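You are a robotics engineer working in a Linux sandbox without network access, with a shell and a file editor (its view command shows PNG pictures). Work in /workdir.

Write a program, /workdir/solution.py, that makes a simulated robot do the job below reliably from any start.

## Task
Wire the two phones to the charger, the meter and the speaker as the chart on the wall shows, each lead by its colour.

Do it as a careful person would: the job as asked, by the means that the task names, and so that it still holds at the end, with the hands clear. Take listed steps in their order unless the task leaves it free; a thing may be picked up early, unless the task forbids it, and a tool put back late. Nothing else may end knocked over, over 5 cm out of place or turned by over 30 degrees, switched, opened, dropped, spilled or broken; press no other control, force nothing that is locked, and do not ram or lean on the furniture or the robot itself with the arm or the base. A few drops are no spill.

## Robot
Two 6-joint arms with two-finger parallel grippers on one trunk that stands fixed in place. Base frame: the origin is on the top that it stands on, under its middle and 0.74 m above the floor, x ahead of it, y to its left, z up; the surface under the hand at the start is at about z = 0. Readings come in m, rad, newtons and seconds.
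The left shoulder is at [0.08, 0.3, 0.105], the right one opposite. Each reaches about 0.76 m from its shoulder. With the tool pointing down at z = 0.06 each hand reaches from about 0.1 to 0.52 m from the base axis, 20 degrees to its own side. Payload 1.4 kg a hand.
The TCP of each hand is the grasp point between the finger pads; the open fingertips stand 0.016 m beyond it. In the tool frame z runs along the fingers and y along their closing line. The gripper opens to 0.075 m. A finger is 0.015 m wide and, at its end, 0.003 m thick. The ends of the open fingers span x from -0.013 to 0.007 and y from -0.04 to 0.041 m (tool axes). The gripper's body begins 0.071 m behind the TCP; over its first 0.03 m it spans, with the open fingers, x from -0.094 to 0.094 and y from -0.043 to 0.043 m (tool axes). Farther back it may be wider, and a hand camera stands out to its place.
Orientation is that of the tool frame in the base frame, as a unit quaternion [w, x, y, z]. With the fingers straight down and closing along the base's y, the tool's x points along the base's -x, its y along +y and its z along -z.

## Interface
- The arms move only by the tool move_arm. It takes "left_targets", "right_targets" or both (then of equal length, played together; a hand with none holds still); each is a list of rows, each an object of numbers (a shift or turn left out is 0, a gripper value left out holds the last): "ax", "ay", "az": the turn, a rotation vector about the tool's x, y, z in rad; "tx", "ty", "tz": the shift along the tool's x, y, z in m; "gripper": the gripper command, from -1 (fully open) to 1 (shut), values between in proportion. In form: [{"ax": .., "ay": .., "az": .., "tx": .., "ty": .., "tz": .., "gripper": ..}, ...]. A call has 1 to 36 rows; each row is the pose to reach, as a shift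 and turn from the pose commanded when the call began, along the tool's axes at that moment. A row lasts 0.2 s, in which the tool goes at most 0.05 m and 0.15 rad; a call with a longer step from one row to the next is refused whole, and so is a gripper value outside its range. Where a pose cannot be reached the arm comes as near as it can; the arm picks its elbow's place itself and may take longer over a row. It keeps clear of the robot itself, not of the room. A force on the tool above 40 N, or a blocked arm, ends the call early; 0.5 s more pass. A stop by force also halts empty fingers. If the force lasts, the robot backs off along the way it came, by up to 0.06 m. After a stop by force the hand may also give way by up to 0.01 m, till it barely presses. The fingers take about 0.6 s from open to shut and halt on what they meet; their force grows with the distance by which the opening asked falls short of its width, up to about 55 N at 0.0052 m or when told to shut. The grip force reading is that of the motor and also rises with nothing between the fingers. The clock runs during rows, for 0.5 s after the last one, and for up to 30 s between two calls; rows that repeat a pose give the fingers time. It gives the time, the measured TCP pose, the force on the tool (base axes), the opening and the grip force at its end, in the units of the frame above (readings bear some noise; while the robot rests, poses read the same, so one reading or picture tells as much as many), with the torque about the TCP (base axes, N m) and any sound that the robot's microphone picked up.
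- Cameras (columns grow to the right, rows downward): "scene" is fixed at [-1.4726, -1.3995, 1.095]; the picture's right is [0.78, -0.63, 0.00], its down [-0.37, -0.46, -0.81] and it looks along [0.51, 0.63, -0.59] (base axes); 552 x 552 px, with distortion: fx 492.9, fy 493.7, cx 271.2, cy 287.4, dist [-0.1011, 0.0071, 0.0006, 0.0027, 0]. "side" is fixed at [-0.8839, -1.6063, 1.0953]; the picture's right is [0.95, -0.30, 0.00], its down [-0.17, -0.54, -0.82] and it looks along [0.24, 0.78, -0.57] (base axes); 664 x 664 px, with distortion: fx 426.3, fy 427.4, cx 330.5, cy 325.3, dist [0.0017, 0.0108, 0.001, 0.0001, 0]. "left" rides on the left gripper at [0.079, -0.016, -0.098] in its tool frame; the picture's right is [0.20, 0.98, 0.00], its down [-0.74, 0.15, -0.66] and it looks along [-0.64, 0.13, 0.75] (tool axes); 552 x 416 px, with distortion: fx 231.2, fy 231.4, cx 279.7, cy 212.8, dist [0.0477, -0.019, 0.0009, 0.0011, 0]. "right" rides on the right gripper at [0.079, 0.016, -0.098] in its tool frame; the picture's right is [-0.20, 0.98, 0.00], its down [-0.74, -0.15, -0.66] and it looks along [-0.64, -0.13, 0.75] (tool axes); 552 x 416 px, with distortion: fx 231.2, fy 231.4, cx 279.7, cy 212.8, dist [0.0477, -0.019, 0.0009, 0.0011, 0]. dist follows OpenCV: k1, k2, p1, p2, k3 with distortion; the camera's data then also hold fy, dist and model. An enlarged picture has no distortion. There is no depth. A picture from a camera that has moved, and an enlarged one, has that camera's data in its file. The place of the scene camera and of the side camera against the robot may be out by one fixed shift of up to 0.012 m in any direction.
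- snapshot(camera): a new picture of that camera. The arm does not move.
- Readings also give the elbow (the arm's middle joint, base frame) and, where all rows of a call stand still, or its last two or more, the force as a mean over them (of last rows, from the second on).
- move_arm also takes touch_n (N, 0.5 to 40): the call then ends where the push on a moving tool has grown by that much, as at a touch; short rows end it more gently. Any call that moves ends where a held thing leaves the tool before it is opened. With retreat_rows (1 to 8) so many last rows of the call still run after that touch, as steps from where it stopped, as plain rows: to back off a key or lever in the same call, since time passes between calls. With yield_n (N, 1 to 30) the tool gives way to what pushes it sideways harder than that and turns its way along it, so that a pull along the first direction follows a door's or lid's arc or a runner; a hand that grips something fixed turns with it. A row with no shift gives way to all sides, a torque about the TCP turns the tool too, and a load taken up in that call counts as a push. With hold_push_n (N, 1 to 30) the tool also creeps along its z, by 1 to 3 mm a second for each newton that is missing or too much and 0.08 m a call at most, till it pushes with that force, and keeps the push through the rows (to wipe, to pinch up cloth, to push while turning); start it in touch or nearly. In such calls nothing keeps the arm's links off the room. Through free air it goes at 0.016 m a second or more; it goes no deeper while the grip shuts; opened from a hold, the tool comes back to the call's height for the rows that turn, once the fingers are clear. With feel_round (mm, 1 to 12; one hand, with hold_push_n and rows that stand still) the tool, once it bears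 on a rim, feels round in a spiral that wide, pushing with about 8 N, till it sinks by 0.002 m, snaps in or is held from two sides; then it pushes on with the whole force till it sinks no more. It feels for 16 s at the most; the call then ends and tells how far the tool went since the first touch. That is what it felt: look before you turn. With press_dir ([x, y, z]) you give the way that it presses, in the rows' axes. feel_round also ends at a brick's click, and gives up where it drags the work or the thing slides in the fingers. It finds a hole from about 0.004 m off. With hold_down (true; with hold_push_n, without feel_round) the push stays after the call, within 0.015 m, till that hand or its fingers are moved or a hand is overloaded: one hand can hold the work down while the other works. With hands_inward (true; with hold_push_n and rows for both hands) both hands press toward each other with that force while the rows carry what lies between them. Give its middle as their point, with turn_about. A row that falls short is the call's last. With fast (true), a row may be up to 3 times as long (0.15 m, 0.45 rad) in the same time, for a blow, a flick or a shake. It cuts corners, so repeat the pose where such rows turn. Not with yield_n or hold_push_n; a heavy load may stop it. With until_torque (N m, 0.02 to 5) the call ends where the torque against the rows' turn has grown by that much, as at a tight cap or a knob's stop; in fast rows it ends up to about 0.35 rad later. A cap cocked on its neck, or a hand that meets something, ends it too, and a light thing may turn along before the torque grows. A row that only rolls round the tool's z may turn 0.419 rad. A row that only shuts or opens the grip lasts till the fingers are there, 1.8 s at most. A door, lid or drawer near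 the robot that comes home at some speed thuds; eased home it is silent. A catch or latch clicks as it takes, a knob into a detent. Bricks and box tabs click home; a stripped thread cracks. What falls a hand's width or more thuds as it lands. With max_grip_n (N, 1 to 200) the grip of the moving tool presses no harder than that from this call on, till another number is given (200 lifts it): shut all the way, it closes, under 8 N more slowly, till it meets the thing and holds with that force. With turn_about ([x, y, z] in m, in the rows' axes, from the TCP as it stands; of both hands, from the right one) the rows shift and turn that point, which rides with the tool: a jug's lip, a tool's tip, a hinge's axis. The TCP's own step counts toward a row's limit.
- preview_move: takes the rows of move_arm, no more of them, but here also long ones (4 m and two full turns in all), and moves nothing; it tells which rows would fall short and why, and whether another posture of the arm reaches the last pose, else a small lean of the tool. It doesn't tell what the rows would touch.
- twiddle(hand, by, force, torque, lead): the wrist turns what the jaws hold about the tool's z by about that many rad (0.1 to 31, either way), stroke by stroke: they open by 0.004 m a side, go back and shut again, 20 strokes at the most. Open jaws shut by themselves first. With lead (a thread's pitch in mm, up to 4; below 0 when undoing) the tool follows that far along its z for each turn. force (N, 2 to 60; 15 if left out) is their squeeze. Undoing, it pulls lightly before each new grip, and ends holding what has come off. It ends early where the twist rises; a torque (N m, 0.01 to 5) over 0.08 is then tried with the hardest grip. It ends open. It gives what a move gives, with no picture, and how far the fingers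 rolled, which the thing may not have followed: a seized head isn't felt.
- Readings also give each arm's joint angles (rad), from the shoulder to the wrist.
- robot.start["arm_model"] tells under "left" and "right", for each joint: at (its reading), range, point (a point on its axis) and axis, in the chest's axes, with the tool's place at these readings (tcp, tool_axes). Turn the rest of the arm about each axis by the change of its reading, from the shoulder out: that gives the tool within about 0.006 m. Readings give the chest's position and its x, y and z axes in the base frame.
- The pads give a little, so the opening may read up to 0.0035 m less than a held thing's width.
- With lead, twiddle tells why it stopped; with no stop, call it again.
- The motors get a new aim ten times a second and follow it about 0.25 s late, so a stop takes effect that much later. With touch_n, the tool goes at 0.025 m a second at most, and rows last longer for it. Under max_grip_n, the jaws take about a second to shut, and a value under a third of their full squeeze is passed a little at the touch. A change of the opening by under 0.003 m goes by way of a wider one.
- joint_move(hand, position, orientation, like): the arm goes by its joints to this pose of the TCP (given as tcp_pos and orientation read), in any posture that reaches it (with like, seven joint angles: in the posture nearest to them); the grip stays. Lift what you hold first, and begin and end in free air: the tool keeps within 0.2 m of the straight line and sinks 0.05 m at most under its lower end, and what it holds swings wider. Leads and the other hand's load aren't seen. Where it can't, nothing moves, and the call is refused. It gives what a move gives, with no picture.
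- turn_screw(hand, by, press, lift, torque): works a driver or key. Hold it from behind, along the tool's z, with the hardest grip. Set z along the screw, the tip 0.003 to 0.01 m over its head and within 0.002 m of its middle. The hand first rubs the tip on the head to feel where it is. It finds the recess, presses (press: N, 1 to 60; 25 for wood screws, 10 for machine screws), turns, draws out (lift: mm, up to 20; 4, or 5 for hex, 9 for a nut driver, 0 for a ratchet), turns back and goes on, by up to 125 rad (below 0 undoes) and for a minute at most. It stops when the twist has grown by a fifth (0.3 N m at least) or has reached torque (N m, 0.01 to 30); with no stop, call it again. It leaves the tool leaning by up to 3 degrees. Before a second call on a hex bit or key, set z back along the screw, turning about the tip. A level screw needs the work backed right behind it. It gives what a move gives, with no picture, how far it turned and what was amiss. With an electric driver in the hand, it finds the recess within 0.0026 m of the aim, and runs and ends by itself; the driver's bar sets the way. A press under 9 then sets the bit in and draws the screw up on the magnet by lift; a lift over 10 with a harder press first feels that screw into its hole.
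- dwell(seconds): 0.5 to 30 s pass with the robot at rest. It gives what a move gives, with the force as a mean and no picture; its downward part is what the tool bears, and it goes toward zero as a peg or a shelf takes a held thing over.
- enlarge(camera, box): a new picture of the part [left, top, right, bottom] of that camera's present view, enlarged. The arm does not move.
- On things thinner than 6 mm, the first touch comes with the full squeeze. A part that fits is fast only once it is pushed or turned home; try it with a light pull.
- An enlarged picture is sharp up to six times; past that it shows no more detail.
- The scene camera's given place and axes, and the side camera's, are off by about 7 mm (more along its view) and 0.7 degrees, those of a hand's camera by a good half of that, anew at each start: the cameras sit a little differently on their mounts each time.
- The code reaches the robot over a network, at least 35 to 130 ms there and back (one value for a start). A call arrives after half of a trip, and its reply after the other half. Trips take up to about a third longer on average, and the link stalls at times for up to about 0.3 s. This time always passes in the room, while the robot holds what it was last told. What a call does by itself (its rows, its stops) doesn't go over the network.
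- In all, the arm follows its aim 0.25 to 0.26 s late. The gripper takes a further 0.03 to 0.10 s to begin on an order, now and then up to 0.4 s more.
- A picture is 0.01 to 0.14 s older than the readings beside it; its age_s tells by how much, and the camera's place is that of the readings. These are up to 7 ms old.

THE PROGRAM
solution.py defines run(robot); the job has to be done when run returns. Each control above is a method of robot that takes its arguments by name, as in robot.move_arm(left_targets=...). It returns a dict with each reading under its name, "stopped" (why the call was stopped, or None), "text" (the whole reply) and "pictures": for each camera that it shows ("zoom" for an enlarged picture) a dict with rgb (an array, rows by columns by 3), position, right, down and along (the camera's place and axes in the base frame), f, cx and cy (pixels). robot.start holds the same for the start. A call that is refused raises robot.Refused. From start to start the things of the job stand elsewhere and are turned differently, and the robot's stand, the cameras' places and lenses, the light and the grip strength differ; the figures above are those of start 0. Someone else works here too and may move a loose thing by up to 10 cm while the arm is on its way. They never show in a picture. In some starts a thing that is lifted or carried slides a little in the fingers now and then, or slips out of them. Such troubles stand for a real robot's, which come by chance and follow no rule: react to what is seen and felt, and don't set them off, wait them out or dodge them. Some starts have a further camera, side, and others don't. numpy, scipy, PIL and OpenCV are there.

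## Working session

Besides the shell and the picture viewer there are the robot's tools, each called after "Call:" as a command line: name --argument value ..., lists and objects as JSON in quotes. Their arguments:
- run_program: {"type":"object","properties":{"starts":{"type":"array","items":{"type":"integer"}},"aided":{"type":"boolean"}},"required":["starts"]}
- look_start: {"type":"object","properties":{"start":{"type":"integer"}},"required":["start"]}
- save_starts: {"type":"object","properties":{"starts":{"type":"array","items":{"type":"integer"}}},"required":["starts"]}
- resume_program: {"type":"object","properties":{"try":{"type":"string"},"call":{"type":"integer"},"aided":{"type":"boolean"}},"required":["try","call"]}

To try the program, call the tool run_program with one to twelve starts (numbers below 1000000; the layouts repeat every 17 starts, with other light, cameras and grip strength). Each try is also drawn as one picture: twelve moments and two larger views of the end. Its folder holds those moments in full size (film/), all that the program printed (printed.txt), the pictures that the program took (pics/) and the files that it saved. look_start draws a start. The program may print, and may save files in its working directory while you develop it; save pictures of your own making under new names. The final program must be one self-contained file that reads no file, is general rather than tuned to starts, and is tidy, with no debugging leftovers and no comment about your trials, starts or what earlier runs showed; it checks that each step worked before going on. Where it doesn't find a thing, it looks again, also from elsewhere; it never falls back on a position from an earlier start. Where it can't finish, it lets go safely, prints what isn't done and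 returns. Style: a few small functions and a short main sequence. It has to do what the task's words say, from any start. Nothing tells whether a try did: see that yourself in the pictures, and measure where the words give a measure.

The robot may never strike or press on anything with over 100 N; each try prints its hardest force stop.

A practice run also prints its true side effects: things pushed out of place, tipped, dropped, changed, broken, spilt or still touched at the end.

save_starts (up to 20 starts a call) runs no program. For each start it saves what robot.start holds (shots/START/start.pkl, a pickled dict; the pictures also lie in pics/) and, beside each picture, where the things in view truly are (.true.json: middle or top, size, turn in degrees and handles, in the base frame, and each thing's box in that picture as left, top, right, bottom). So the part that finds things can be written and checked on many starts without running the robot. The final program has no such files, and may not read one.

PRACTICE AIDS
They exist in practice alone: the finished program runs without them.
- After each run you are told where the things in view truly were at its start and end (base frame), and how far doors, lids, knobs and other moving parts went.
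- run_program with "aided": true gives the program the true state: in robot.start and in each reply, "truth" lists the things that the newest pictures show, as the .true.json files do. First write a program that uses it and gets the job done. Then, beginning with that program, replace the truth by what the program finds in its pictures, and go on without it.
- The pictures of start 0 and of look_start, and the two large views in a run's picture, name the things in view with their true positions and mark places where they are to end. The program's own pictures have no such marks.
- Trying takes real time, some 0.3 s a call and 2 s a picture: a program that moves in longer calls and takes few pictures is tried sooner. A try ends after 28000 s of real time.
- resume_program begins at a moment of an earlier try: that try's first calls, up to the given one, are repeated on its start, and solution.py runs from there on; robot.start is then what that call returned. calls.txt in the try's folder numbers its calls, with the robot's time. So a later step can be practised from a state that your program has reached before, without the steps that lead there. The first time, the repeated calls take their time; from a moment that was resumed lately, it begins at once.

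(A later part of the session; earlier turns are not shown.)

```bash
cd /workdir; cat dev/g_job.py
```

```text
# ---------------------------------------------------------------- the leads

LOOP_DEPTH, LOOP_MARGIN = -.2, .015  # how far a connected lead's loop reaches, behind and beside its sockets
SPAN = .22  # plugs of one lead that are farther apart drag each other
SIDING = np.array([-.1, .35, 0])  # beside the shelf, where a lead can wait out of the way
MOST_MOVES, ROUNDS = 7, 2
Move = namedtuple('Move', 'cost plug grasp socket direct landing')


class Lead:
    """A lead with its two sockets, left one first."""

    def __init__(self, colour, sockets):
        self.colour, self.sockets = colour, sockets
        self.ys = [socket_pose(name)[1, 3] for name in sockets]
        self.place = np.array([-.12, np.mean(self.ys), 0])  # where its loose plugs were last
        self.moves_aside = 0

    def loose(self, bench):
        return [name for name in self.sockets if name not in bench.seated]

    def other(self, socket):
        return self.sockets[socket == self.sockets[0]]

    def side(self, socket):
        """1 for the left end and -1 for the right one."""
        return 1 if socket == self.sockets[0] else -1

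    def covers(self, place):
        """Whether its loop will lie over a place."""
        return place[0] > LOOP_DEPTH and min(self.ys) - LOOP_MARGIN < place[1] < max(self.ys) + LOOP_MARGIN

    def costs(self, bench, socket, anchor):
        """For each spot on the table, how badly it suits the plug of a socket when the other end is at anchor."""
        others = bench.clutter(set(LEAD_COLOURS) - {self.colour})
        risk = cv2.GaussianBlur(cv2.dilate(others, np.ones((27, 35))), (0, 0), 13)[::10, ::10].ravel()
        x, y, beside = SPOTS[:, 0], SPOTS[:, 1], (SPOTS[:, 1] - anchor[1]) * self.side(socket)
        awkward = (beside < .05) | (norm(SPOTS - anchor, axis=1) > SPAN) | (x + bench.hand.errors[18] < .27)
        for hand, lean in product(bench.hands, (0, .05 * self.side(socket))):
            awkward |= norm((SPOTS + hand.errors[18:] - hand.points[0] - [0, lean, 0])[:, :2], axis=1) < .265
        return np.hypot(x + .12, beside - .08) + .35 * risk + .4 * awkward + ((x > -.08) | (y < -.32) | (y > .42))


def read_chart(bench):
    """The leads that the chart on the wall shows."""
    for x, y in ((-.12, -.03), (-.06, -.03), (-.12, .04)):
        bench.hand.travel(tool((x, y, .23), 0, 80 * DEG))
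        picture = bench.hand.look(np.array([.2, -.035, .2]), .52)
        show('chart', picture)  #D
        colours = chart_colours(picture)
        if colours:
            return [Lead(colour, [name for name, line in zip(SOCKETS, colours) if line == colour])
                    for colour in LEAD_COLOURS]
    raise Trouble('the chart cannot be read')


def choose_lead(bench, leads):
    """The lead whose loop will lie over the fewest of the others, and the leftmost of those, or None."""
    views = [view for y in (.2, -.02, -.24)[::bench.hand.outward] if (view := bench.look_over([-.13, y]))]
    seen = {lead: [middle(pose) for view in views for pose in spot_plugs(view, lead.colour, .77)] for lead in leads}
    for lead in filter(seen.get, leads):
        lead.place = np.median(seen[lead], 0)
        say('survey', lead.colour, np.round(np.array(seen[lead])[:, :2] * 1000).astype(int).tolist())  #D
    buried = {lead: [other for other in leads if other is not lead and any(map(lead.covers, seen[other]))]
              for lead in leads}
    lead = min(leads, key=lambda lead: (len(buried[lead]), -max([other.place[1] for other in buried[lead]] or [0])))
    say('ORDER', lead.colour, {lead.colour: [other.colour for other in buried[lead]] for lead in leads})  #D
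    return lead, max(buried[lead], key=lambda other: other.place[1], default=None)


def snag(bench, leads, plug):
    """How badly other leads, above all connected ones, cross a plug's cable close behind it."""
    behind = np.arange(.03, .13, MM)
    pixels = TopView.pixels(carry(plug.pose, grid(-behind, np.arange(-6, 7, 3) * MM, [0]))).reshape(len(behind), -1, 2)
    return max((.5 if lead.loose(bench) else 3) * (peek(bench.maps[lead.colour], pixels).mean(1) * (.13 - behind)).max()
               for lead in leads if lead.colour != plug.colour) / .1


def sockets_for(bench, lead, plug):
    """The free sockets that suit a plug. A lead keeps the bend that it lay in, so its left end belongs on the left."""
    fitting = [name for name in lead.loose(bench) if plug.kind in (SOCKETS[name][1], 'cable')]
    if len(fitting) < 2:
        return fitting
    beside = grid(np.linspace(-.16, 0, 80), np.r_[-.08:-.012:MM, .013:.081:MM], [0])
    rest = peek(bench.maps[lead.colour], TopView.pixels(carry(plug.pose @ plug.ahead, beside)))
    say('  side', lead.colour, fmt(plug.pose), round(rest[beside[:, 1] > 0].sum()), round(rest[beside[:, 1] < 0].sum()))  #D
    return [fitting[int(rest @ np.sign(beside[:, 1]) > 0)]]


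def possible_moves(bench, leads, lead, plug, aside):
    """The ways to take a plug straight into a socket, or else to a better spot or aside, with their costs."""
    loose, grip = lead.loose(bench), grasp_pose(plug.size)
    for grasp, socket in product(possible_grasps(bench, plug), sockets_for(bench, lead, plug)):
        hand, seat, landing = grasp.hand, socket_pose(socket), None
        goal = SIDING + [0, .04 * lead.side(socket), 0] if aside else seat[:3, 3]
        leeway = hand.leeway(upright(plug.pose) @ grip, seat @ grip, shift(0, 0, .06) @ seat @ grip)
        direct = not aside and plug.kind != 'cable' and grasp[1:] == (TILT, 0) and leeway > .08
        if direct:
            cost = .5 * max(.25 - leeway, 0) + .03 * (plug.kind != 'A')
        else:
            cost = 1 + (plug.kind == 'cable') + .2 * grasp.turn + abs(grasp.tilt - 22 * DEG)
            cost -= .3 * hand.outward * (goal[1] + hand.errors[19])
        if len(loose) == 2:
            outward = hand.outward * (np.r_[goal[1], SPOTS[:, 1]] + hand.errors[19])
            goal = goal + [0, hand.outward * max(-.1 - outward[0], 0), 0]
            costs = lead.costs(bench, lead.other(socket), goal) + (outward[1:] < -.16)
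            cost, landing = cost + costs.min() + snag(bench, leads, plug), SPOTS[costs.argmin()]
        yield Move(cost + 2.5 * bench.tries(plug) - MM * (hand is bench.hand), plug, grasp, socket, direct, landing)


def make_move(bench, lead, move):
    """Pick up a plug, free the lead if both ends are loose, and plug in or, failing that, lay the plug down."""
    hand, anchor = move.grasp.hand, socket_pose(lead.other(move.socket))[:3, 3]
    say('MOVE', lead.colour, move.socket, move.plug.size, fmt(move.plug.pose), move.direct, hand.side, round(move.grasp.tilt / DEG), round(move.grasp.turn), 'cost %.2f' % move.cost, move.landing if move.landing is None else move.landing[:2] * 1000, hand.reply['clock'])  #D
    lead.place = middle(move.plug.pose @ move.plug.ahead)
    pick(bench, move.plug, move.grasp, move.direct)
    try:
        if move.landing is not None:
            lift_and_lay(hand, move.plug, move.landing, lead.side(move.socket))
            lead.place = anchor = move.landing
        if move.direct:
            return plug_in(bench, move.plug, move.socket)
    except bench.mishaps as mishap:
        if not hand.holds():
            raise
        print(f'Laying a plug down again: {mishap}')
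    spot = put_down(bench, move.plug, move.grasp, lead.costs(bench, move.socket, anchor), anchor)
    lead.place = spot if move.landing is None else (spot + anchor) / 2


def handle(bench, leads, lead, aside):
    """Make the cheapest move with a lead, again and again, till it has been laid aside or both ends are in."""
    for _ in range(MOST_MOVES):
        try:
            plugs = find_plugs(bench, lead.colour, [SOCKETS[name][1] for name in lead.loose(bench)], lead.place)
            moves = [move for plug in plugs for move in possible_moves(bench, leads, lead, plug, aside)]
            if not moves:
                raise Trouble(f'the {lead.colour} lead is out of reach')
            make_move(bench, lead, min(moves, key=lambda move: move.cost))
        except bench.mishaps as mishap:
            print(f'Trying again: {mishap}')
            with suppress(*bench.mishaps):
                let_go(bench.hand)
            continue
        if aside or not lead.loose(bench):
            return


def connect(bench, leads):
    """Plug in the loose leads. One that would end up under another's loop is first laid aside."""
    waiting = [lead for lead in leads if lead.loose(bench)]
    while waiting:
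        lead, in_the_way = choose_lead(bench, waiting)
        if in_the_way and in_the_way.moves_aside < 2 == len(in_the_way.loose(bench)):
            in_the_way.moves_aside += 1
            handle(bench, leads, in_the_way, aside=True)
        else:
            waiting.remove(lead)
            handle(bench, leads, lead, aside=False)


def inspect(bench, leads):
    """Look whether each plug is still in its socket."""
    colours = {name: lead.colour for lead in leads for name in lead.sockets}
    for y in (.135, -.04, -.205)[::bench.hand.outward]:
        view = bench.look_over([-.06, y])
        for name in [name for name in bench.seated if view and abs(socket_pose(name)[1, 3] - y) < .07]:
            seat, shape = socket_pose(name), plug_shape(PLUGS[SOCKETS[name][1]][:2], colours[name])
            picture = bench.hand.look(middle(seat), .08)
            picture.pose = view.pose
            pose, _, share = fit(shape, [picture], seat, spread((3, 1, 1), (1, 1, 1)), (4, 2, 1))
            say('inspect', name, fmt(gap(seat, pose)), round(share, 2), len(shape.outline(picture, pose)[0])); show('inspect', picture, (shape, pose))  #D
            if share < .35 and len(shape.outline(picture, seat)[0]) > 40:
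                bench.seated.remove(name)


def run(robot):
    bench = Bench(robot)
    try:
        for hand in bench.hands:
            calibrate(bench, hand)
        leads = read_chart(bench)
        for _ in range(ROUNDS):
            if len(bench.seated) < len(SOCKETS):
                connect(bench, leads)
                inspect(bench, leads)
        bench.hand.park()
    except bench.mishaps as mishap:
        print(f'Giving up: {mishap}')
    empty = [name for name in SOCKETS if name not in bench.seated]
    print(f'Not plugged in: {", ".join(empty)}' if empty else 'All five leads are plugged in.')
    print('\n' * 3 + ' ' * 3000 + '.')  #D
```

```bash
cd /workdir; cat dev/f_handle.py
```

```text
# ---------------------------------------------------------------- the bench

SEARCH_PLACES = grid((-.11, -.24), np.linspace(-.33, .42, 7), [0])


class Bench:
    """Both hands, of which one works while the other is parked, and what is known of the table."""

    def __init__(self, robot):
        self.hands = [Hand(robot, 'right'), Hand(robot, 'left')]
        self.hand = None
        self.mishaps = (Trouble, robot.Refused)
        self.seated = set()  # the sockets that have their plug
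        self.tried = []  # the places where a grip is not to be counted on again
        self.maps = {colour: np.zeros(TABLE.shape[:2], np.float32) for colour in LEAD_COLOURS}

    def use(self, hand):
        if self.hand not in (None, hand):
            self.hand.park()
        self.hand = hand
        return hand

    def seated_boxes(self):
        return [carry(socket_pose(name), plug_box(PLUGS[SOCKETS[name][1]])) for name in self.seated]

    def clutter(self, colours):
        """A map of where leads of these colours were last seen."""
        return np.max([self.maps[colour] * (colour in colours) for colour in self.maps], 0)

    def tries(self, plug):
        return sum(norm(place - middle(plug.pose)) < 10 * MM for place in self.tried)

    def locate(self, point=None, size=None, tip=None):
        """A picture whose pose is put right by the shelf in it, and whether that worked."""
        picture = self.hand.look(point, size)
        for box in self.seated_boxes():
            picture.cover(grid(*box.T), 2 * MM)
        if tip is not None:
            picture.cover(carry(self.hand.pose() @ tip, grid((-.05, 0), (-.008, .008), (-.006, .006))), MM)
        return picture, see_shelf(self.hand, picture)

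    def look_over(self, place):
        """A top view of the table round a place, or None if no hand can take it. It updates the leads' maps."""
        hands = sorted(self.hands, key=lambda hand: hand is not self.hand)
        for yaw, hand, tilt in product((0, 35, -35, 70, -70), hands, (12, 22, 0, -10)):
            pose = tool((0, 0, 0), yaw * DEG, tilt * DEG)
            sight = carry(pose, [-.36, 0, 1])
            pose = frame([*place[:2], 0] + .23 * sight / sight[2]) @ pose @ frame(-hand.eye[:3, 3])
            if hand.leeway(pose) > .08:
                self.use(hand).travel(pose)
                picture = self.locate()[0]
                show('over', picture)  #D
                view = TopView(picture)
                sharp = (view.free > 0) & (norm(TABLE[..., :2] - place[:2], axis=2) < .22)
                for colour, shown in self.maps.items():
                    shown[sharp] = view.shows(colour)[sharp]
                return view
        return None


def calibrate(bench, hand):
    """Learn where the hand's camera, the arm and the shelf truly are."""
    if bench.hand:
        hand.errors[18:], hand.doubt[18:, 18:] = bench.hand.errors[18:], np.eye(3) * .012 ** 2
    side, here = bench.use(hand).outward, hand.pose()[:3, 3]
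    hand.go(tool(here + [-.04, -.03 * side, .1], 0, 40 * DEG), tool(here + [-.04, -.08 * side, .2], 0, 80 * DEG))
    hand.calibrate_eye()
    hand.go(tool(here + [-.08, -.2 * side, .06], 0, 35 * DEG))
    seen = bench.locate()[1]
    for x, y, z, yaw, tilt in ((-.1, .03, .12, 0, 30), (-.06, .15, .08, 15, 40), (-.13, .07, .08, -25, 45),
                               (-.15, .09, .14, 20, 20), (-.06, .03, .075, 0, 35)):
        hand.go(tool((x, side * y - hand.errors[19], z if seen else z + .06), side * yaw * DEG, tilt * DEG))
        seen += bench.locate()[1]
    say(hand.side, 'eye', hand.eye[:3, 3] * 1000, 'shelf', hand.errors[18:] * 1000, seen)  #D
    if seen < 2:
        raise Trouble('the shelf is not to be seen')


def find_plugs(bench, colour, kinds, start):
    """Search the table, from start outward, for a lead's loose plugs and for free cable behind them."""
    sizes, plugs, cables = {PLUGS[kind][:2][::way]: kind for kind in kinds for way in (1, -1)}, [], []
    for looks, place in enumerate([start, *sorted(SEARCH_PLACES, key=lambda place: norm(place - start))]):
        view = bench.look_over(place)
        for rank, guess in enumerate(spot_plugs(view, colour, .55) if view else ()):
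            if len(plugs) < len(kinds) and all(norm(middle(guess) - middle(plug.pose)) > 12 * MM for plug in plugs):
                close = bench.hand.look(middle(guess), .1)
                close.pose = view.pose
                plug = examine(close, colour, sizes, middle(guess))
                plugs += [plug] if plug else []
                if plug or rank < len(spot_plugs(view, colour, .75)):
                    cables += spot_cable(view, colour, guess @ shift(-.08), guess)
        if len(plugs) == len(kinds) or plugs and looks >= 1 or cables and looks >= 3:
            return plugs + cables
    raise Trouble(f'no loose {colour} plug is to be seen')


# ---------------------------------------------------------------- gripping a plug

TILT = 40 * DEG  # at this tilt the fingers' far edges stay clear of a device's face
GRIP_ROOM = 10 * MM
SPOTS = TABLE[::10, ::10].reshape(-1, 3)
Grasp = namedtuple('Grasp', 'hand tilt turn')


def grasp_pose(size, tilt=TILT, turn=0.):
    """The tool's pose in the frame of a level plug, with its fingertips just above the plug's underside."""
    return level(MIDDLE, turn) @ tool([-5.5 * MM, 0, (.7 - size[1] / 2) * MM], 0, tilt) @ frame(-FINGERTIP * [1, 0, 1])


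def upright(pose, pitch=0.):
    return level(middle(pose), heading(pose)) @ frame(axes=rot([0, pitch, 0])) @ frame(-MIDDLE)


def on_edge(plug):
    return plug.size[0] < plug.size[1]


def clearance(bench, pose, width):
    """How far the gripper stays from the shelf, the devices, the seated plugs and the things beside the shelf."""
    finger = np.vstack([np.linspace(a, b, 6).reshape(-1, 3) for a, b in zip(FINGER, FINGER[1:])]) + [0, width / 2, 0]
    body = grid(np.linspace(-94, 94, 9), (-45, 0, 45), (-71, -100)) * MM
    points = carry(pose, np.vstack([finger, finger * [1, -1, 1], body]))[:, None]
    boxes = np.array([*SHELF.solids, *bench.seated_boxes(), [[-.3, -1, -1], [1, SHELF_ENDS[0] * MM - .065, .025]]])
    return np.maximum(boxes[:, 0] - points, points - boxes[:, 1]).max(2).min()


def possible_grasps(bench, plug):
    """The ways to grip a plug that are within reach and clear, or else the least cramped one."""
    room = {}
    for turn, tilt, hand in product((0, np.pi), (TILT, 22 * DEG, 5 * DEG)[on_edge(plug):], bench.hands):
        pose = upright(plug.pose) @ grasp_pose(plug.size, tilt, turn)
        if hand.leeway(pose, aloft(pose)) > .05:
            room[Grasp(hand, tilt, turn)] = clearance(bench, pose, plug.size[0] * MM + GRIP_ROOM)
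    return [grasp for grasp in room if room[grasp] >= min(3 * MM, max(room.values()))]


def look_close(bench, plug):
    """The pose to grip a plug in, as seen from just above it; a little low, as the arm stops short."""
    picture = bench.hand.look(middle(plug.pose), .09)
    if plug.kind == 'cable':
        parts = spot_cable(TopView(picture), plug.colour, plug.pose, plug.pose @ plug.ahead)
        say(' cable', [fmt(gap(plug.pose, part.pose)) for part in parts]); show('cable', picture, *[(plug_shape(plug.size, plug.colour), part.pose) for part in parts[:1]])  #D
        if not parts:
            raise Trouble(f'the {plug.colour} cable does not lie free')
        return shift(z=-3 * MM) @ parts[0].pose
    seen = examine(picture, plug.colour, {plug.size: plug.kind}, middle(plug.pose))
    if not seen:
        raise Trouble(f'a {plug.colour} plug is no longer where it was')
    if crowded(picture, seen) and bench.tries(plug) < 2:
        raise Trouble(f'something lies against a {plug.colour} plug')
    return shift(z=-1.2 * MM) @ upright(seen.pose, np.clip(-seen.pose[2, 0], -2 * DEG, 20 * DEG))


def pick(bench, plug, grasp, exact):
    """Grip a plug firmly, or a cable lightly. An exact grip must be on the plug's two sides and nothing else."""
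    hand = bench.use(grasp.hand)
    above = [shift(z=.06) @ upright(plug.pose) @ grasp_pose(plug.size, min(tilt * DEG, grasp.tilt), grasp.turn)
             for tilt in (15, 25, 40)]
    bench.tried.append(middle(plug.pose))
    hand.travel(max(above, key=lambda pose: hand.leeway(pose) > .05), grip=max(plug.size) * MM + GRIP_ROOM)
    grip = look_close(bench, plug) @ grasp_pose(plug.size, grasp.tilt, grasp.turn)
    hand.go(shift(z=.02) @ grip)
    hand.go(grip, stride=7 * MM)
    say(' miss', fmt(gap(hand.pose(), grip)))  #D
    if plug.kind == 'cable':
        hand.open(2 * MM)
        say(' width', hand.read('width') * 1000, plug.size, hand.read('gripper_force')); show('shut', hand.look(middle(plug.pose), .07))  #D
        return
    hand.close(10)
    say(' width', hand.read('width') * 1000, plug.size, hand.read('gripper_force')); show('shut', hand.look(middle(plug.pose), .07))  #D
    if not plug.size[0] - 2.5 < hand.read('width') / MM < max(plug.size) + (1 if exact else 2.5):
        raise Trouble(f'the fingers do not close on a {plug.colour} plug alone')
    hand.close(200)
    bench.tried.pop()


def let_go(hand):
    hand.open(min(hand.read('width') + 9 * MM, FULL_WIDTH))
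    hand.go(shift(z=.05) @ hand.pose() @ shift(z=-.015))


def high_pose(hand, place):
    """A pose at a place in the air, with the held plug pointing away from the shoulder and up no more than it must."""
    away = place + hand.errors[18:] - hand.points[0]
    for aside, tilt in product((0, 25, -25), (*range(40, 125, 5), 30, 20)):
        pose = tool(place, np.arctan2(away[1], away[0]) + aside * DEG, tilt * DEG)
        if hand.leeway(pose) > .1:
            return pose
    return None


def lift_and_lay(hand, plug, landing, side):
    """Lift a lead till it hangs clear of the others, then lay its lower plug on a spot and draw away to one side.

    The plug first goes forward, so that cables that cross its own slide off behind it.
    """
    def way(*places):
        return [pose for place in places if (pose := high_pose(hand, np.array(place))) is not None]

    short = norm(plug.ahead[:3, 3])
    x, y = landing[:2] + .04 * unit(landing[:2] + hand.errors[18:20] - hand.points[0, :2])
    ahead = np.clip(carry(plug.pose, [0 if short else .1, 0, 0])[:2], [-.16, -.31], [-.03, .42])
    rise, top = way((*ahead, .15), (*ahead, .25), (*ahead, .35), (-.11, ahead[1], .46)), way((x, y, .46))
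    if not rise or not top:
        raise Trouble('a place is out of reach')
    hand.go(shift(z=.035) @ hand.pose(), *rise, stride=25 * MM)
    hand.go(*top, stride=20 * MM)
    hand.robot.dwell(seconds=1)
    hand.go(*way((x, y, .38 - short), (x - .04, y + side * .1, .27 - short), (x - .08, y + side * .13, .15)),
            stride=15 * MM)


def put_down(bench, plug, grasp, costs, anchor):
    """Lay the held plug on the cheapest spot within reach; gives that spot. One on its edge is tipped over.

    A held cable gets no farther from the lead's other end, at anchor, and is hardly turned.
    """
    hand, tip_over = grasp.hand, on_edge(plug) * RNG.choice((-1, 1)) * 40 * DEG
    grip = frame(-MIDDLE, rot([tip_over, 0, 0])) @ inv(plug.ahead) @ grasp_pose(plug.size, grasp.tilt, grasp.turn)
    yaws, best_yaw, tether = np.arange(-3, 4) * 40 * DEG, .05 * heading(plug.pose), 1
    if plug.kind == 'cable':
        best_yaw, tether = np.clip(heading(plug.pose @ plug.ahead), -.7, .7), norm(hand.pose()[:3, 3] - anchor) + .01
    for choice in np.argsort(costs[:, None] + .15 * np.abs(yaws - best_yaw), None)[:1500]:
        spot, yaw = SPOTS[choice // len(yaws)], yaws[choice % len(yaws)]
        pose = level([*spot[:2], (plug.size[1] / 2 + 1.5) * MM], yaw) @ grip
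        if norm(pose[:3, 3] - anchor) < tether and hand.leeway(pose, aloft(pose)) > .08:
            say('PUT', spot * 1000, round(yaw / DEG), round(float(costs[choice // len(yaws)]), 3))  #D
            hand.travel(shift(z=.02) @ pose, stride=25 * MM)
            hand.go(pose, stride=8 * MM)
            let_go(hand)
            return spot
    raise Trouble(f'there is no room for a {plug.colour} plug')


# ---------------------------------------------------------------- plugging in

STIFFNESS = np.array([80, 80, 80, 10, 10, 10])  # of the joints, in N m per radian
STAND_OFF, AIM_HIGH = 3 * MM, .6 * MM


def see_held(hand, plug):
    """Measure the plug's pose in the fingers."""
    prior = hand.pose() @ inv(grasp_pose(plug.size)) @ shift(y=hand.outward * .5 * MM)
    picture, shape = hand.look(middle(prior), .045), plug_shape(plug.size, plug.colour)
    if plug.colour != 'black':
        hand.hide_fingers(picture, [-hand.outward])
    pose, _, share = fit(shape, [picture], prior, spread((3.5, .4, 2), (1, 3, .7), MIDDLE), (5, 3, 2, 1, 1))
    x, _, z, _, pitch, _ = gap(prior @ frame(MIDDLE), pose @ frame(MIDDLE))
    say(' held', fmt(gap(prior, pose)), round(share, 2)); show('held', picture, (shape, pose))  #D
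    if share < .4 or abs(x) > 6 * MM or z < -4 * MM or abs(pitch) > 6 * DEG:
        raise Trouble(f'a {plug.colour} plug has shifted in the fingers')
    return inv(hand.pose()) @ pose


def see_tip(bench, tip, seat):
    """The pose of the held plug's tip in the frame of its socket."""
    picture, seen = bench.locate(seat[:3, 3], .22, tip)
    if not seen:
        raise Trouble('a socket is not to be seen')
    return inv(seat) @ picture.pose @ inv(bench.hand.eye) @ tip


def aim(bench, tip, seat, goal):
    """Bring the tip to a pose in front of its socket; gives the pose that it came to."""
    pose = see_tip(bench, tip, seat)
    for allowed in np.array([.6, .7, .8, .9, 1.1]) * MM:
        bench.hand.glide(gap(pose @ inv(tip), goal @ inv(tip)), np.array([.02, 0, 0]))
        pose = see_tip(bench, tip, seat)
        say(' aim', fmt(gap(goal, pose)))  #D
        if np.abs(gap(goal, pose)[1:3]).max() < allowed:
            break
    return pose


def push(bench, tip, seat, pose):
    """Push the plug with growing force till it snaps home; if it does not, draw it back. Tells if it is home.

    The joints are soft, so each is turned on by as much as the force will bend it back.
    """
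    hand = bench.hand
    start, sent, hand.heard = shift(-pose[0, 3]) @ hand.pose(), hand.joints(), ''

    def press(depth, force):
        nonlocal sent
        before, joints = sent, hand.reach(shift(depth) @ start, sent)
        tcp, rates = hand.forward(joints)
        sent = joints + rates.T @ np.r_[force, 0, 0, np.cross(tcp[:3, :3] @ tip[:3, 3], [force, 0, 0])] / STIFFNESS
        try:
            hand.play(np.linspace(before, sent, 5)[[0, 1, 2, 3, 4, 4]])
        except bench.mishaps:
            if not hand.holds() and 'snap' not in hand.heard:
                raise
            sent = hand.joints()

    def tip_now():
        place = (inv(seat) @ bench.locate(seat[:3, 3], .22, tip)[0].pose @ inv(hand.eye) @ tip)[:3, 3]
        say('  push', force, fmt(shift(*place)), hand.read('ft_force'), hand.heard)  #D
        return place

    depth = 0
    for force in (0, 2, 4.5, 7, 10, 13, 16, 20):
        press(np.clip(depth, 0, .014) + 2 * MM, force)
        depth, *aside = tip_now() - [0, 0, AIM_HIGH]
        if 'snap' in hand.heard:
            press(depth, 0)
            return True
        if force > 4 and depth < 2 * MM and (np.abs(aside).max() > 2.2 * MM or force > 12):
            break
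    for force in (0, -4, -8, -12):
        press(-10 * MM, force)
        if tip_now()[0] < -4 * MM:
            break
    press(-20 * MM, 0)
    return False


def plug_in(bench, plug, socket):
    """Measure the held plug against the plain front of the shelf, aim it and push it home."""
    hand, seat, to_tip = bench.hand, socket_pose(socket), shift(PLUGS[plug.kind][2] * MM)
    showing = shift(-.058, seat[1, 3], .02) @ grasp_pose(plug.size)
    hand.travel(showing, stride=25 * MM)
    for lift in (0, .6 * MM, 0):
        tip = see_held(hand, plug) @ to_tip
        hand.go(seat @ shift(-.022) @ inv(tip), stride=15 * MM)
        if push(bench, tip, seat, aim(bench, tip, seat, shift(-STAND_OFF, 0, AIM_HIGH + lift))):
            bench.seated.add(socket)
            say('SEATED', socket)  #D
            return let_go(hand)
        hand.go(showing, stride=15 * MM)
    raise Trouble(f'a {plug.colour} plug does not go into {socket}')
```

```bash
cd /workdir; cat dev/e_find.py dev/hook.py; cat dev/x9.py
```

```text
# ---------------------------------------------------------------- finding things

LEAD_COLOURS = ('black', 'blue', 'orange', 'purple', 'red')
# maps with a point for each millimetre
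TABLE = np.dstack(np.broadcast_arrays(np.c_[-450:-5], np.r_[-420:520], 4)) * MM
WALL = np.dstack(np.broadcast_arrays(200, np.r_[300:-350:-1], np.c_[80:350])) * MM
# size is the body's width and height as it lies; a stretch of cable counts as a thin plug with the real one ahead
Plug = namedtuple('Plug', 'colour kind size pose ahead', defaults=[np.eye(4)])


class TopView(Picture):
    """A picture redrawn as a map of the table, as if under even light."""

    def __init__(self, picture):
        pixels, self.pose = picture.pixels(TABLE), picture.pose
        self.free = np.float32(peek(picture.free, pixels) > .99)
        rgb = np.where(self.free[..., None], peek(picture.rgb, pixels), TABLE_COLOUR)
        self.hsv = cv2.cvtColor(rgb, cv2.COLOR_RGB2HSV)
        light = cv2.medianBlur(np.uint8(np.clip(self.hsv[..., 2] * 255, 1, 255)), 31)
        self.hsv[..., 2] *= TABLE_COLOUR[1] * 255 / light

    @staticmethod
    def pixels(points):
        return (points - TABLE[0, 0])[..., 1::-1] / MM

    def shows(self, tint):
        return likeness(self.hsv, TINT[tint]) * self.free

    def search(self, marks, seeds, least):
        """The level poses at these seeds where the marks match best, each well away from the better ones."""
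        turns = np.array([level((0, 0, 0), yaw) for yaw in np.arange(-180, 180, 10) * DEG])
        poses, found = np.tile(turns, (len(seeds), 1, 1)), []
        poses[:, :3, 3] = np.repeat(seeds, len(turns), 0)
        scores = self.match(marks, poses, .5) if len(seeds) else np.zeros(1)
        while scores.max() > least and len(found) < 4:
            best = poses[scores.argmax()]
            found.append(best @ frame(-MIDDLE))
            near = np.abs(carry(inv(best), poses[:, :3, 3]))
            scores[(near[:, 0] < 24 * MM) & (near[:, 1] < 10 * MM)] = 0
        return found


def in_axes(covariance, pose):
    """A covariance given in a pose's axes, in those of its parent frame."""
    turn = np.kron(np.eye(2), pose[:3, :3])
    turn[:3, 3:] = np.cross(np.eye(3), pose[:3, 3]) @ pose[:3, :3]
    return turn @ covariance @ turn.T


def guess_shelf(picture, covariance):
    """The shelf's rough pose, by its colours."""
    mean, wide, marks = np.zeros(6), covariance, shelf_spots()
    for blur, count in zip(np.geomspace(6, 1, 10), [6000] + [800] * 9):
        steps = RNG.multivariate_normal(mean, wide, count)
        poses = np.array([nudge(step) for step in steps])
        score = 150 * picture.match(marks, poses, blur * picture.f / 250) - .3 * dot(steps @ inv(covariance), steps)
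        best = steps[np.argsort(-score)[:60]]
        wide = .75 * (best - mean).T @ (best - mean) / len(best) + .15 * wide
        mean = best.mean(0)
    return nudge(mean)


def see_shelf(hand, picture):
    """Fit the shelf, learn the arm's errors from it and correct the picture's pose; tells if it worked."""
    pose = hand.pose()
    covariance = in_axes(hand.unsureness()[1], pose)
    lost, fits = np.trace(hand.doubt[18:, 18:]) > 9e-3, []
    for attempt in range(3):
        start = guess_shelf(picture, covariance) if attempt or lost else None
        fits.append(fit(SHELF, [picture], np.eye(4), 4 * covariance, (8, 5, 3, 2, 1), start))
        shelf, unsure, share = max(fits, key=lambda found: found[2])
        say('  shelf', attempt, round(share, 2), len(SHELF.outline(picture, shelf)[0]), fmt(gap(pose, inv(shelf) @ pose)))  #D
        if share > (.55 if attempt < 2 or lost else .42) and len(SHELF.outline(picture, shelf)[0]) > 40:
            picture.pose = inv(shelf) @ picture.pose
            hand.learn(inv(shelf) @ pose, in_axes(unsure, inv(pose) @ shelf))
            return True
    show('noshelf', picture, (SHELF, np.eye(4)))  #D
    return False


def chart_colours(picture):
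    """The colours of the chart's lines from left to right, where all ten run side by side; or None."""
    rgb = peek(picture.rgb * picture.free[..., None], picture.pixels(WALL))
    hsv = cv2.cvtColor(rgb, cv2.COLOR_RGB2HSV)
    paper = cv2.morphologyEx(rgb.min(2), cv2.MORPH_CLOSE, np.ones((1, 17)))
    ink = (rgb.min(2) > 0) & (rgb.min(2) < .6 * paper)
    like = np.dstack([ink * .1] + [likeness(hsv * [1, 1, 0], TINT[colour]) for colour in LEAD_COLOURS[1:]])
    votes = Counter()
    for marks, row in zip(ink, like):
        runs = np.split(row, np.flatnonzero(np.diff(marks, prepend=False)))[1::2]
        lines = tuple(LEAD_COLOURS[run.mean(0).argmax()] for run in runs if 1 < len(run) < 15)
        votes[lines] += sorted(lines) == sorted(2 * LEAD_COLOURS)
    lines, count = votes.most_common(1)[0]
    say('chart', lines, count)  #D
    return lines if count > 5 else None


def spot_plugs(view, colour, least):
    """The poses of what looks like a plug of this colour lying on the table, best first."""
    like = view.shows(colour)
    thick = (cv2.blur(like, (7, 7)) * (cv2.blur(like, (35, 35)) < .6))[::2, ::2]
    return view.search(plug_spots(colour), TABLE[::2, ::2][thick > max(.6, np.sort(thick, None)[-600])], least)


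def spot_cable(view, colour, near, plug_pose):
    """Stretches of a plug's cable that lie near a pose and have bare table on both sides, nearest first."""
    along = np.linspace(-12, 12, 7)
    marks = np.vstack([spots(colour, 2, along, [0], [0]), spots('green', 1, along, (-10, -6.5, 6.5, 10), [0])])
    seeds = TABLE[(view.shows(colour) > .5) & (norm(TABLE - middle(near), axis=2) < 35 * MM)]
    parts = [part if part[:3, 0] @ near[:3, 0] > 0 else part @ level(2 * MIDDLE, np.pi)
             for part in view.search(marks * [MM, MM, MM, 1, 1], seeds, .7)]
    parts.sort(key=lambda part: norm(middle(part) - middle(near)))
    return [Plug(colour, 'cable', (4, 4), shift(z=-2 * MM) @ part, inv(part) @ plug_pose) for part in parts]


def examine(picture, colour, sizes, near):
    """The plug that lies near a point, with whichever of these sizes (and their kinds) fits best; or None."""
    guesses = [pose for pose in spot_plugs(TopView(picture), colour, .4) if norm(middle(pose) - near) < 25 * MM]
    best, least = None, .65
    for guess, size in product(guesses[:1], sizes):
        prior = level([*guess[:2, 3], size[1] / 2 * MM], heading(guess))
        pose, _, share = fit(plug_shape(size, colour), [picture], prior, spread((4, 4, 2), (6, 6, 10), MIDDLE),
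                             (5, 3, 2, 1))
        say('  examine', colour, size, fmt(pose), round(share, 2))  #D
        if share > least:
            best, least = Plug(colour, sizes[size], size, pose), share
    show('examine', picture, *([(plug_shape(best.size, colour), best.pose)] if best else []))  #D
    return best


def crowded(picture, plug):
    """Whether anything lies beside the plug, where the fingers would catch it."""
    half = plug.size[0] / 2
    picture.cover(carry(plug.pose, grid(*plug_box(plug.size).T)), 0)
    beside = grid(np.arange(-27, -5, .5), np.r_[-half - 7:-half - 1:.5, half + 1.5:half + 7.5:.5], [0]) * MM
    pixels = picture.pixels(carry(plug.pose, beside) * [1, 1, 0] + [0, 0, 2 * MM]).reshape(44, -1, 2)
    other = (1 - likeness(peek(picture.hsv, pixels), TINT['green'])) * peek(picture.free, pixels)
    say('  crowded', round(float(cv2.blur(other, (4, 6)).max()), 2))  #D
    return cv2.blur(other, (4, 6)).max() > .7

# ---- development hook
import pickle, time, os, traceback
np.set_printoptions(suppress=True, precision=2, linewidth=200)
class Rec:
    def __init__(s, robot, replay=None, upto=0):
        s.robot = robot; s.log = []; s.replay = []; s.Refused = getattr(robot, 'Refused', Exception)
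        if replay:
            s.start, log = load_log(replay); s.replay = log[:upto]
        else: s.start = robot.start
    def __getattr__(s, name):
        def call(**k):
            if len(s.log) > 850: raise RuntimeError('development cap')
            if s.replay:
                n, k0, r = s.replay.pop(0); assert n == name, (n, name, len(s.log))
            else:
                if s.robot is None: raise SystemExit('log over')
                r = getattr(s.robot, name)(**k)
            s.log.append((name, k, r))
            for l in r['text'].split('\n'):
                if name != 'enlarge' and not l.startswith(('stops so far', 'left_', 'right_', 'chest', 'clock', 'left joints', 'right joints')): print('  ![%d]' % len(s.log), l[:300])
            return r
        return call
    def dump(s):
        log = []
        for n, k, r in s.log:
            r = dict(r); r.pop('text', None) if False else None
            if r.get('pictures'): r['pictures'] = {c: dict(p, rgb=cv2.imencode('.png', p['rgb'])[1]) for c, p in r['pictures'].items()}
            log.append((n, k, r))
        pickle.dump((s.start, log), open('log.pkl', 'wb'))
def load_log(path):
    start, log = pickle.load(open(path + '/log.pkl', 'rb'))
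    for n, k, r in log:
        for p in (r.get('pictures') or {}).values(): p['rgb'] = cv2.imdecode(p['rgb'], 1)
    return start, log
def draw(picture, items, s=1.5):
    im = cv2.resize((np.clip(picture.rgb,0,1) ** .8 * 255 * (.7 + .3 * picture.free[..., None])).astype(np.uint8)[:, :, ::-1], None, fx=s, fy=s, interpolation=cv2.INTER_CUBIC)
    for shape, pose in items:
        for u in picture.project(shape.outline(picture, pose)[1]):
            cv2.circle(im, tuple(int(v) for v in np.clip((u + .5) * s * 16 - 8, -1e6, 1e6)), 16, (255, 255, 0), -1, cv2.LINE_AA, 4)
    return np.ascontiguousarray(np.rot90(im, 2))
def show(name, picture, *items):
    cv2.imwrite('d%03d_%s.jpg' % (len(REC.log), name), draw(picture, items))
def fmt(pose_or_step):
    v = gap(np.eye(4), pose_or_step) if np.ndim(pose_or_step) == 2 else pose_or_step
    return '[%.1f %.1f %.1f | %.1f %.1f %.1f]' % (*(v[:3] / MM), *(v[3:] / DEG))
def say(*a): print('[%d]' % len(REC.log), *a)
_main = run
def run(robot):
    global REC
    REC = Rec(robot, *REPLAY)
    try: _main(REC)
    except Exception: traceback.print_exc(file=__import__('sys').stdout)
    finally:
        if robot is not None: REC.dump()
def hp(hand, place, extra):
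    away = np.array(place[:2]) + hand.errors[18:20] - hand.points[0, :2]
    for more, tilt in product((extra, extra * .7, extra * .4, 0, .4, -.4), (*range(40, 125, 5), 30, 20)):
        pose = tool(place, np.arctan2(away[1], away[0]) + more, tilt * DEG)
        if hand.leeway(pose) > .1: return pose
def run(robot):
    bench = Bench(robot)
    for hand in bench.hands: calibrate(bench, hand)
    right, hand = bench.hands
    plugs = find_plugs(bench, 'black', ['jack', 'jack'], np.array([-.12, .18, 0]))
    plug = plugs[0]
    pick(bench, plug, Grasp(hand, TILT, 0), True)
    lift_and_lay(hand, plug, np.array([-.12, .18, 0]), -1)
    base, back = ((-.04, .1), (-.08, .13)), ((-.07, .06), (-.1, .08))
    V = dict(A=(-1, (-.12, .18), 0, base), B=(-1, (-.12, .18), 50, base), C=(-1, (-.12, .18), 0, back), D=(-1, (-.12, .18), 50, back),
             E=(-1, (-.09, .18), 0, ((-.09, .04), (-.13, .05))), F=(-1, (-.12, .23), 0, base), G=(-1, (-.1, .2), 50, ((-.06, .08), (-.11, .1))),
             H=(1, (-.12, .075), 0, base), I=(1, (-.12, .075), 50, base), J=(1, (-.12, .075), 0, back))
    for name, (side, landing, extra, (p1, p2)) in 2 * list(V.items()):
      try:
        x, y = landing + .04 * unit(landing + hand.errors[18:20] - hand.points[0, :2])
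        seat = socket_pose('speaker AUX' if side > 0 else 'white phone jack')
        e = side * extra * DEG
        rise = [hp(hand, (-.09, y, z), 0) for z in (.15, .25, .35)] + [hp(hand, (x, y, .46), e)]
        way = [hp(hand, p, e) for p in ((x, y, .38), (x + p1[0], y + side * p1[1], .27), (x + p2[0], y + side * p2[1], .15))]
        hand.go(*[p for p in rise if p is not None], stride=25 * MM); robot.dwell(seconds=1.5)
        hand.go(*[p for p in way if p is not None], stride=15 * MM)
        hand.travel(shift(-.05, seat[1, 3], .022) @ grasp_pose(plug.size), seat @ shift(-.022) @ grasp_pose(plug.size), stride=25 * MM)
        truth = robot.snapshot(camera='scene')['truth']
        things = truth['things'] if isinstance(truth, dict) else truth
        O = hand.errors[18:]
        lead = [t for t in things if t['name'] == 'black lead']
        low = [t for t in things if t['name'] == 'black plug' and t['centre'][2] < .02]
        say('RESULT', name, [None if p is None else (round(heading(p) / DEG), round(np.arccos(-p[2, 2]) / DEG)) for p in way],
            [(np.round((t['centre'] - O) * 1000).tolist(), t['yaw'] + 90) for t in low], [np.round((np.array(t['corners']) - O) * 1000).astype(int).tolist() for t in lead])
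        hand.go(shift(-.06, seat[1, 3], .06) @ grasp_pose(plug.size))
      except Trouble as t: say('TROUBLE', name, t)
    print('\n' * 3 + ' ' * 3000 + '.')
```

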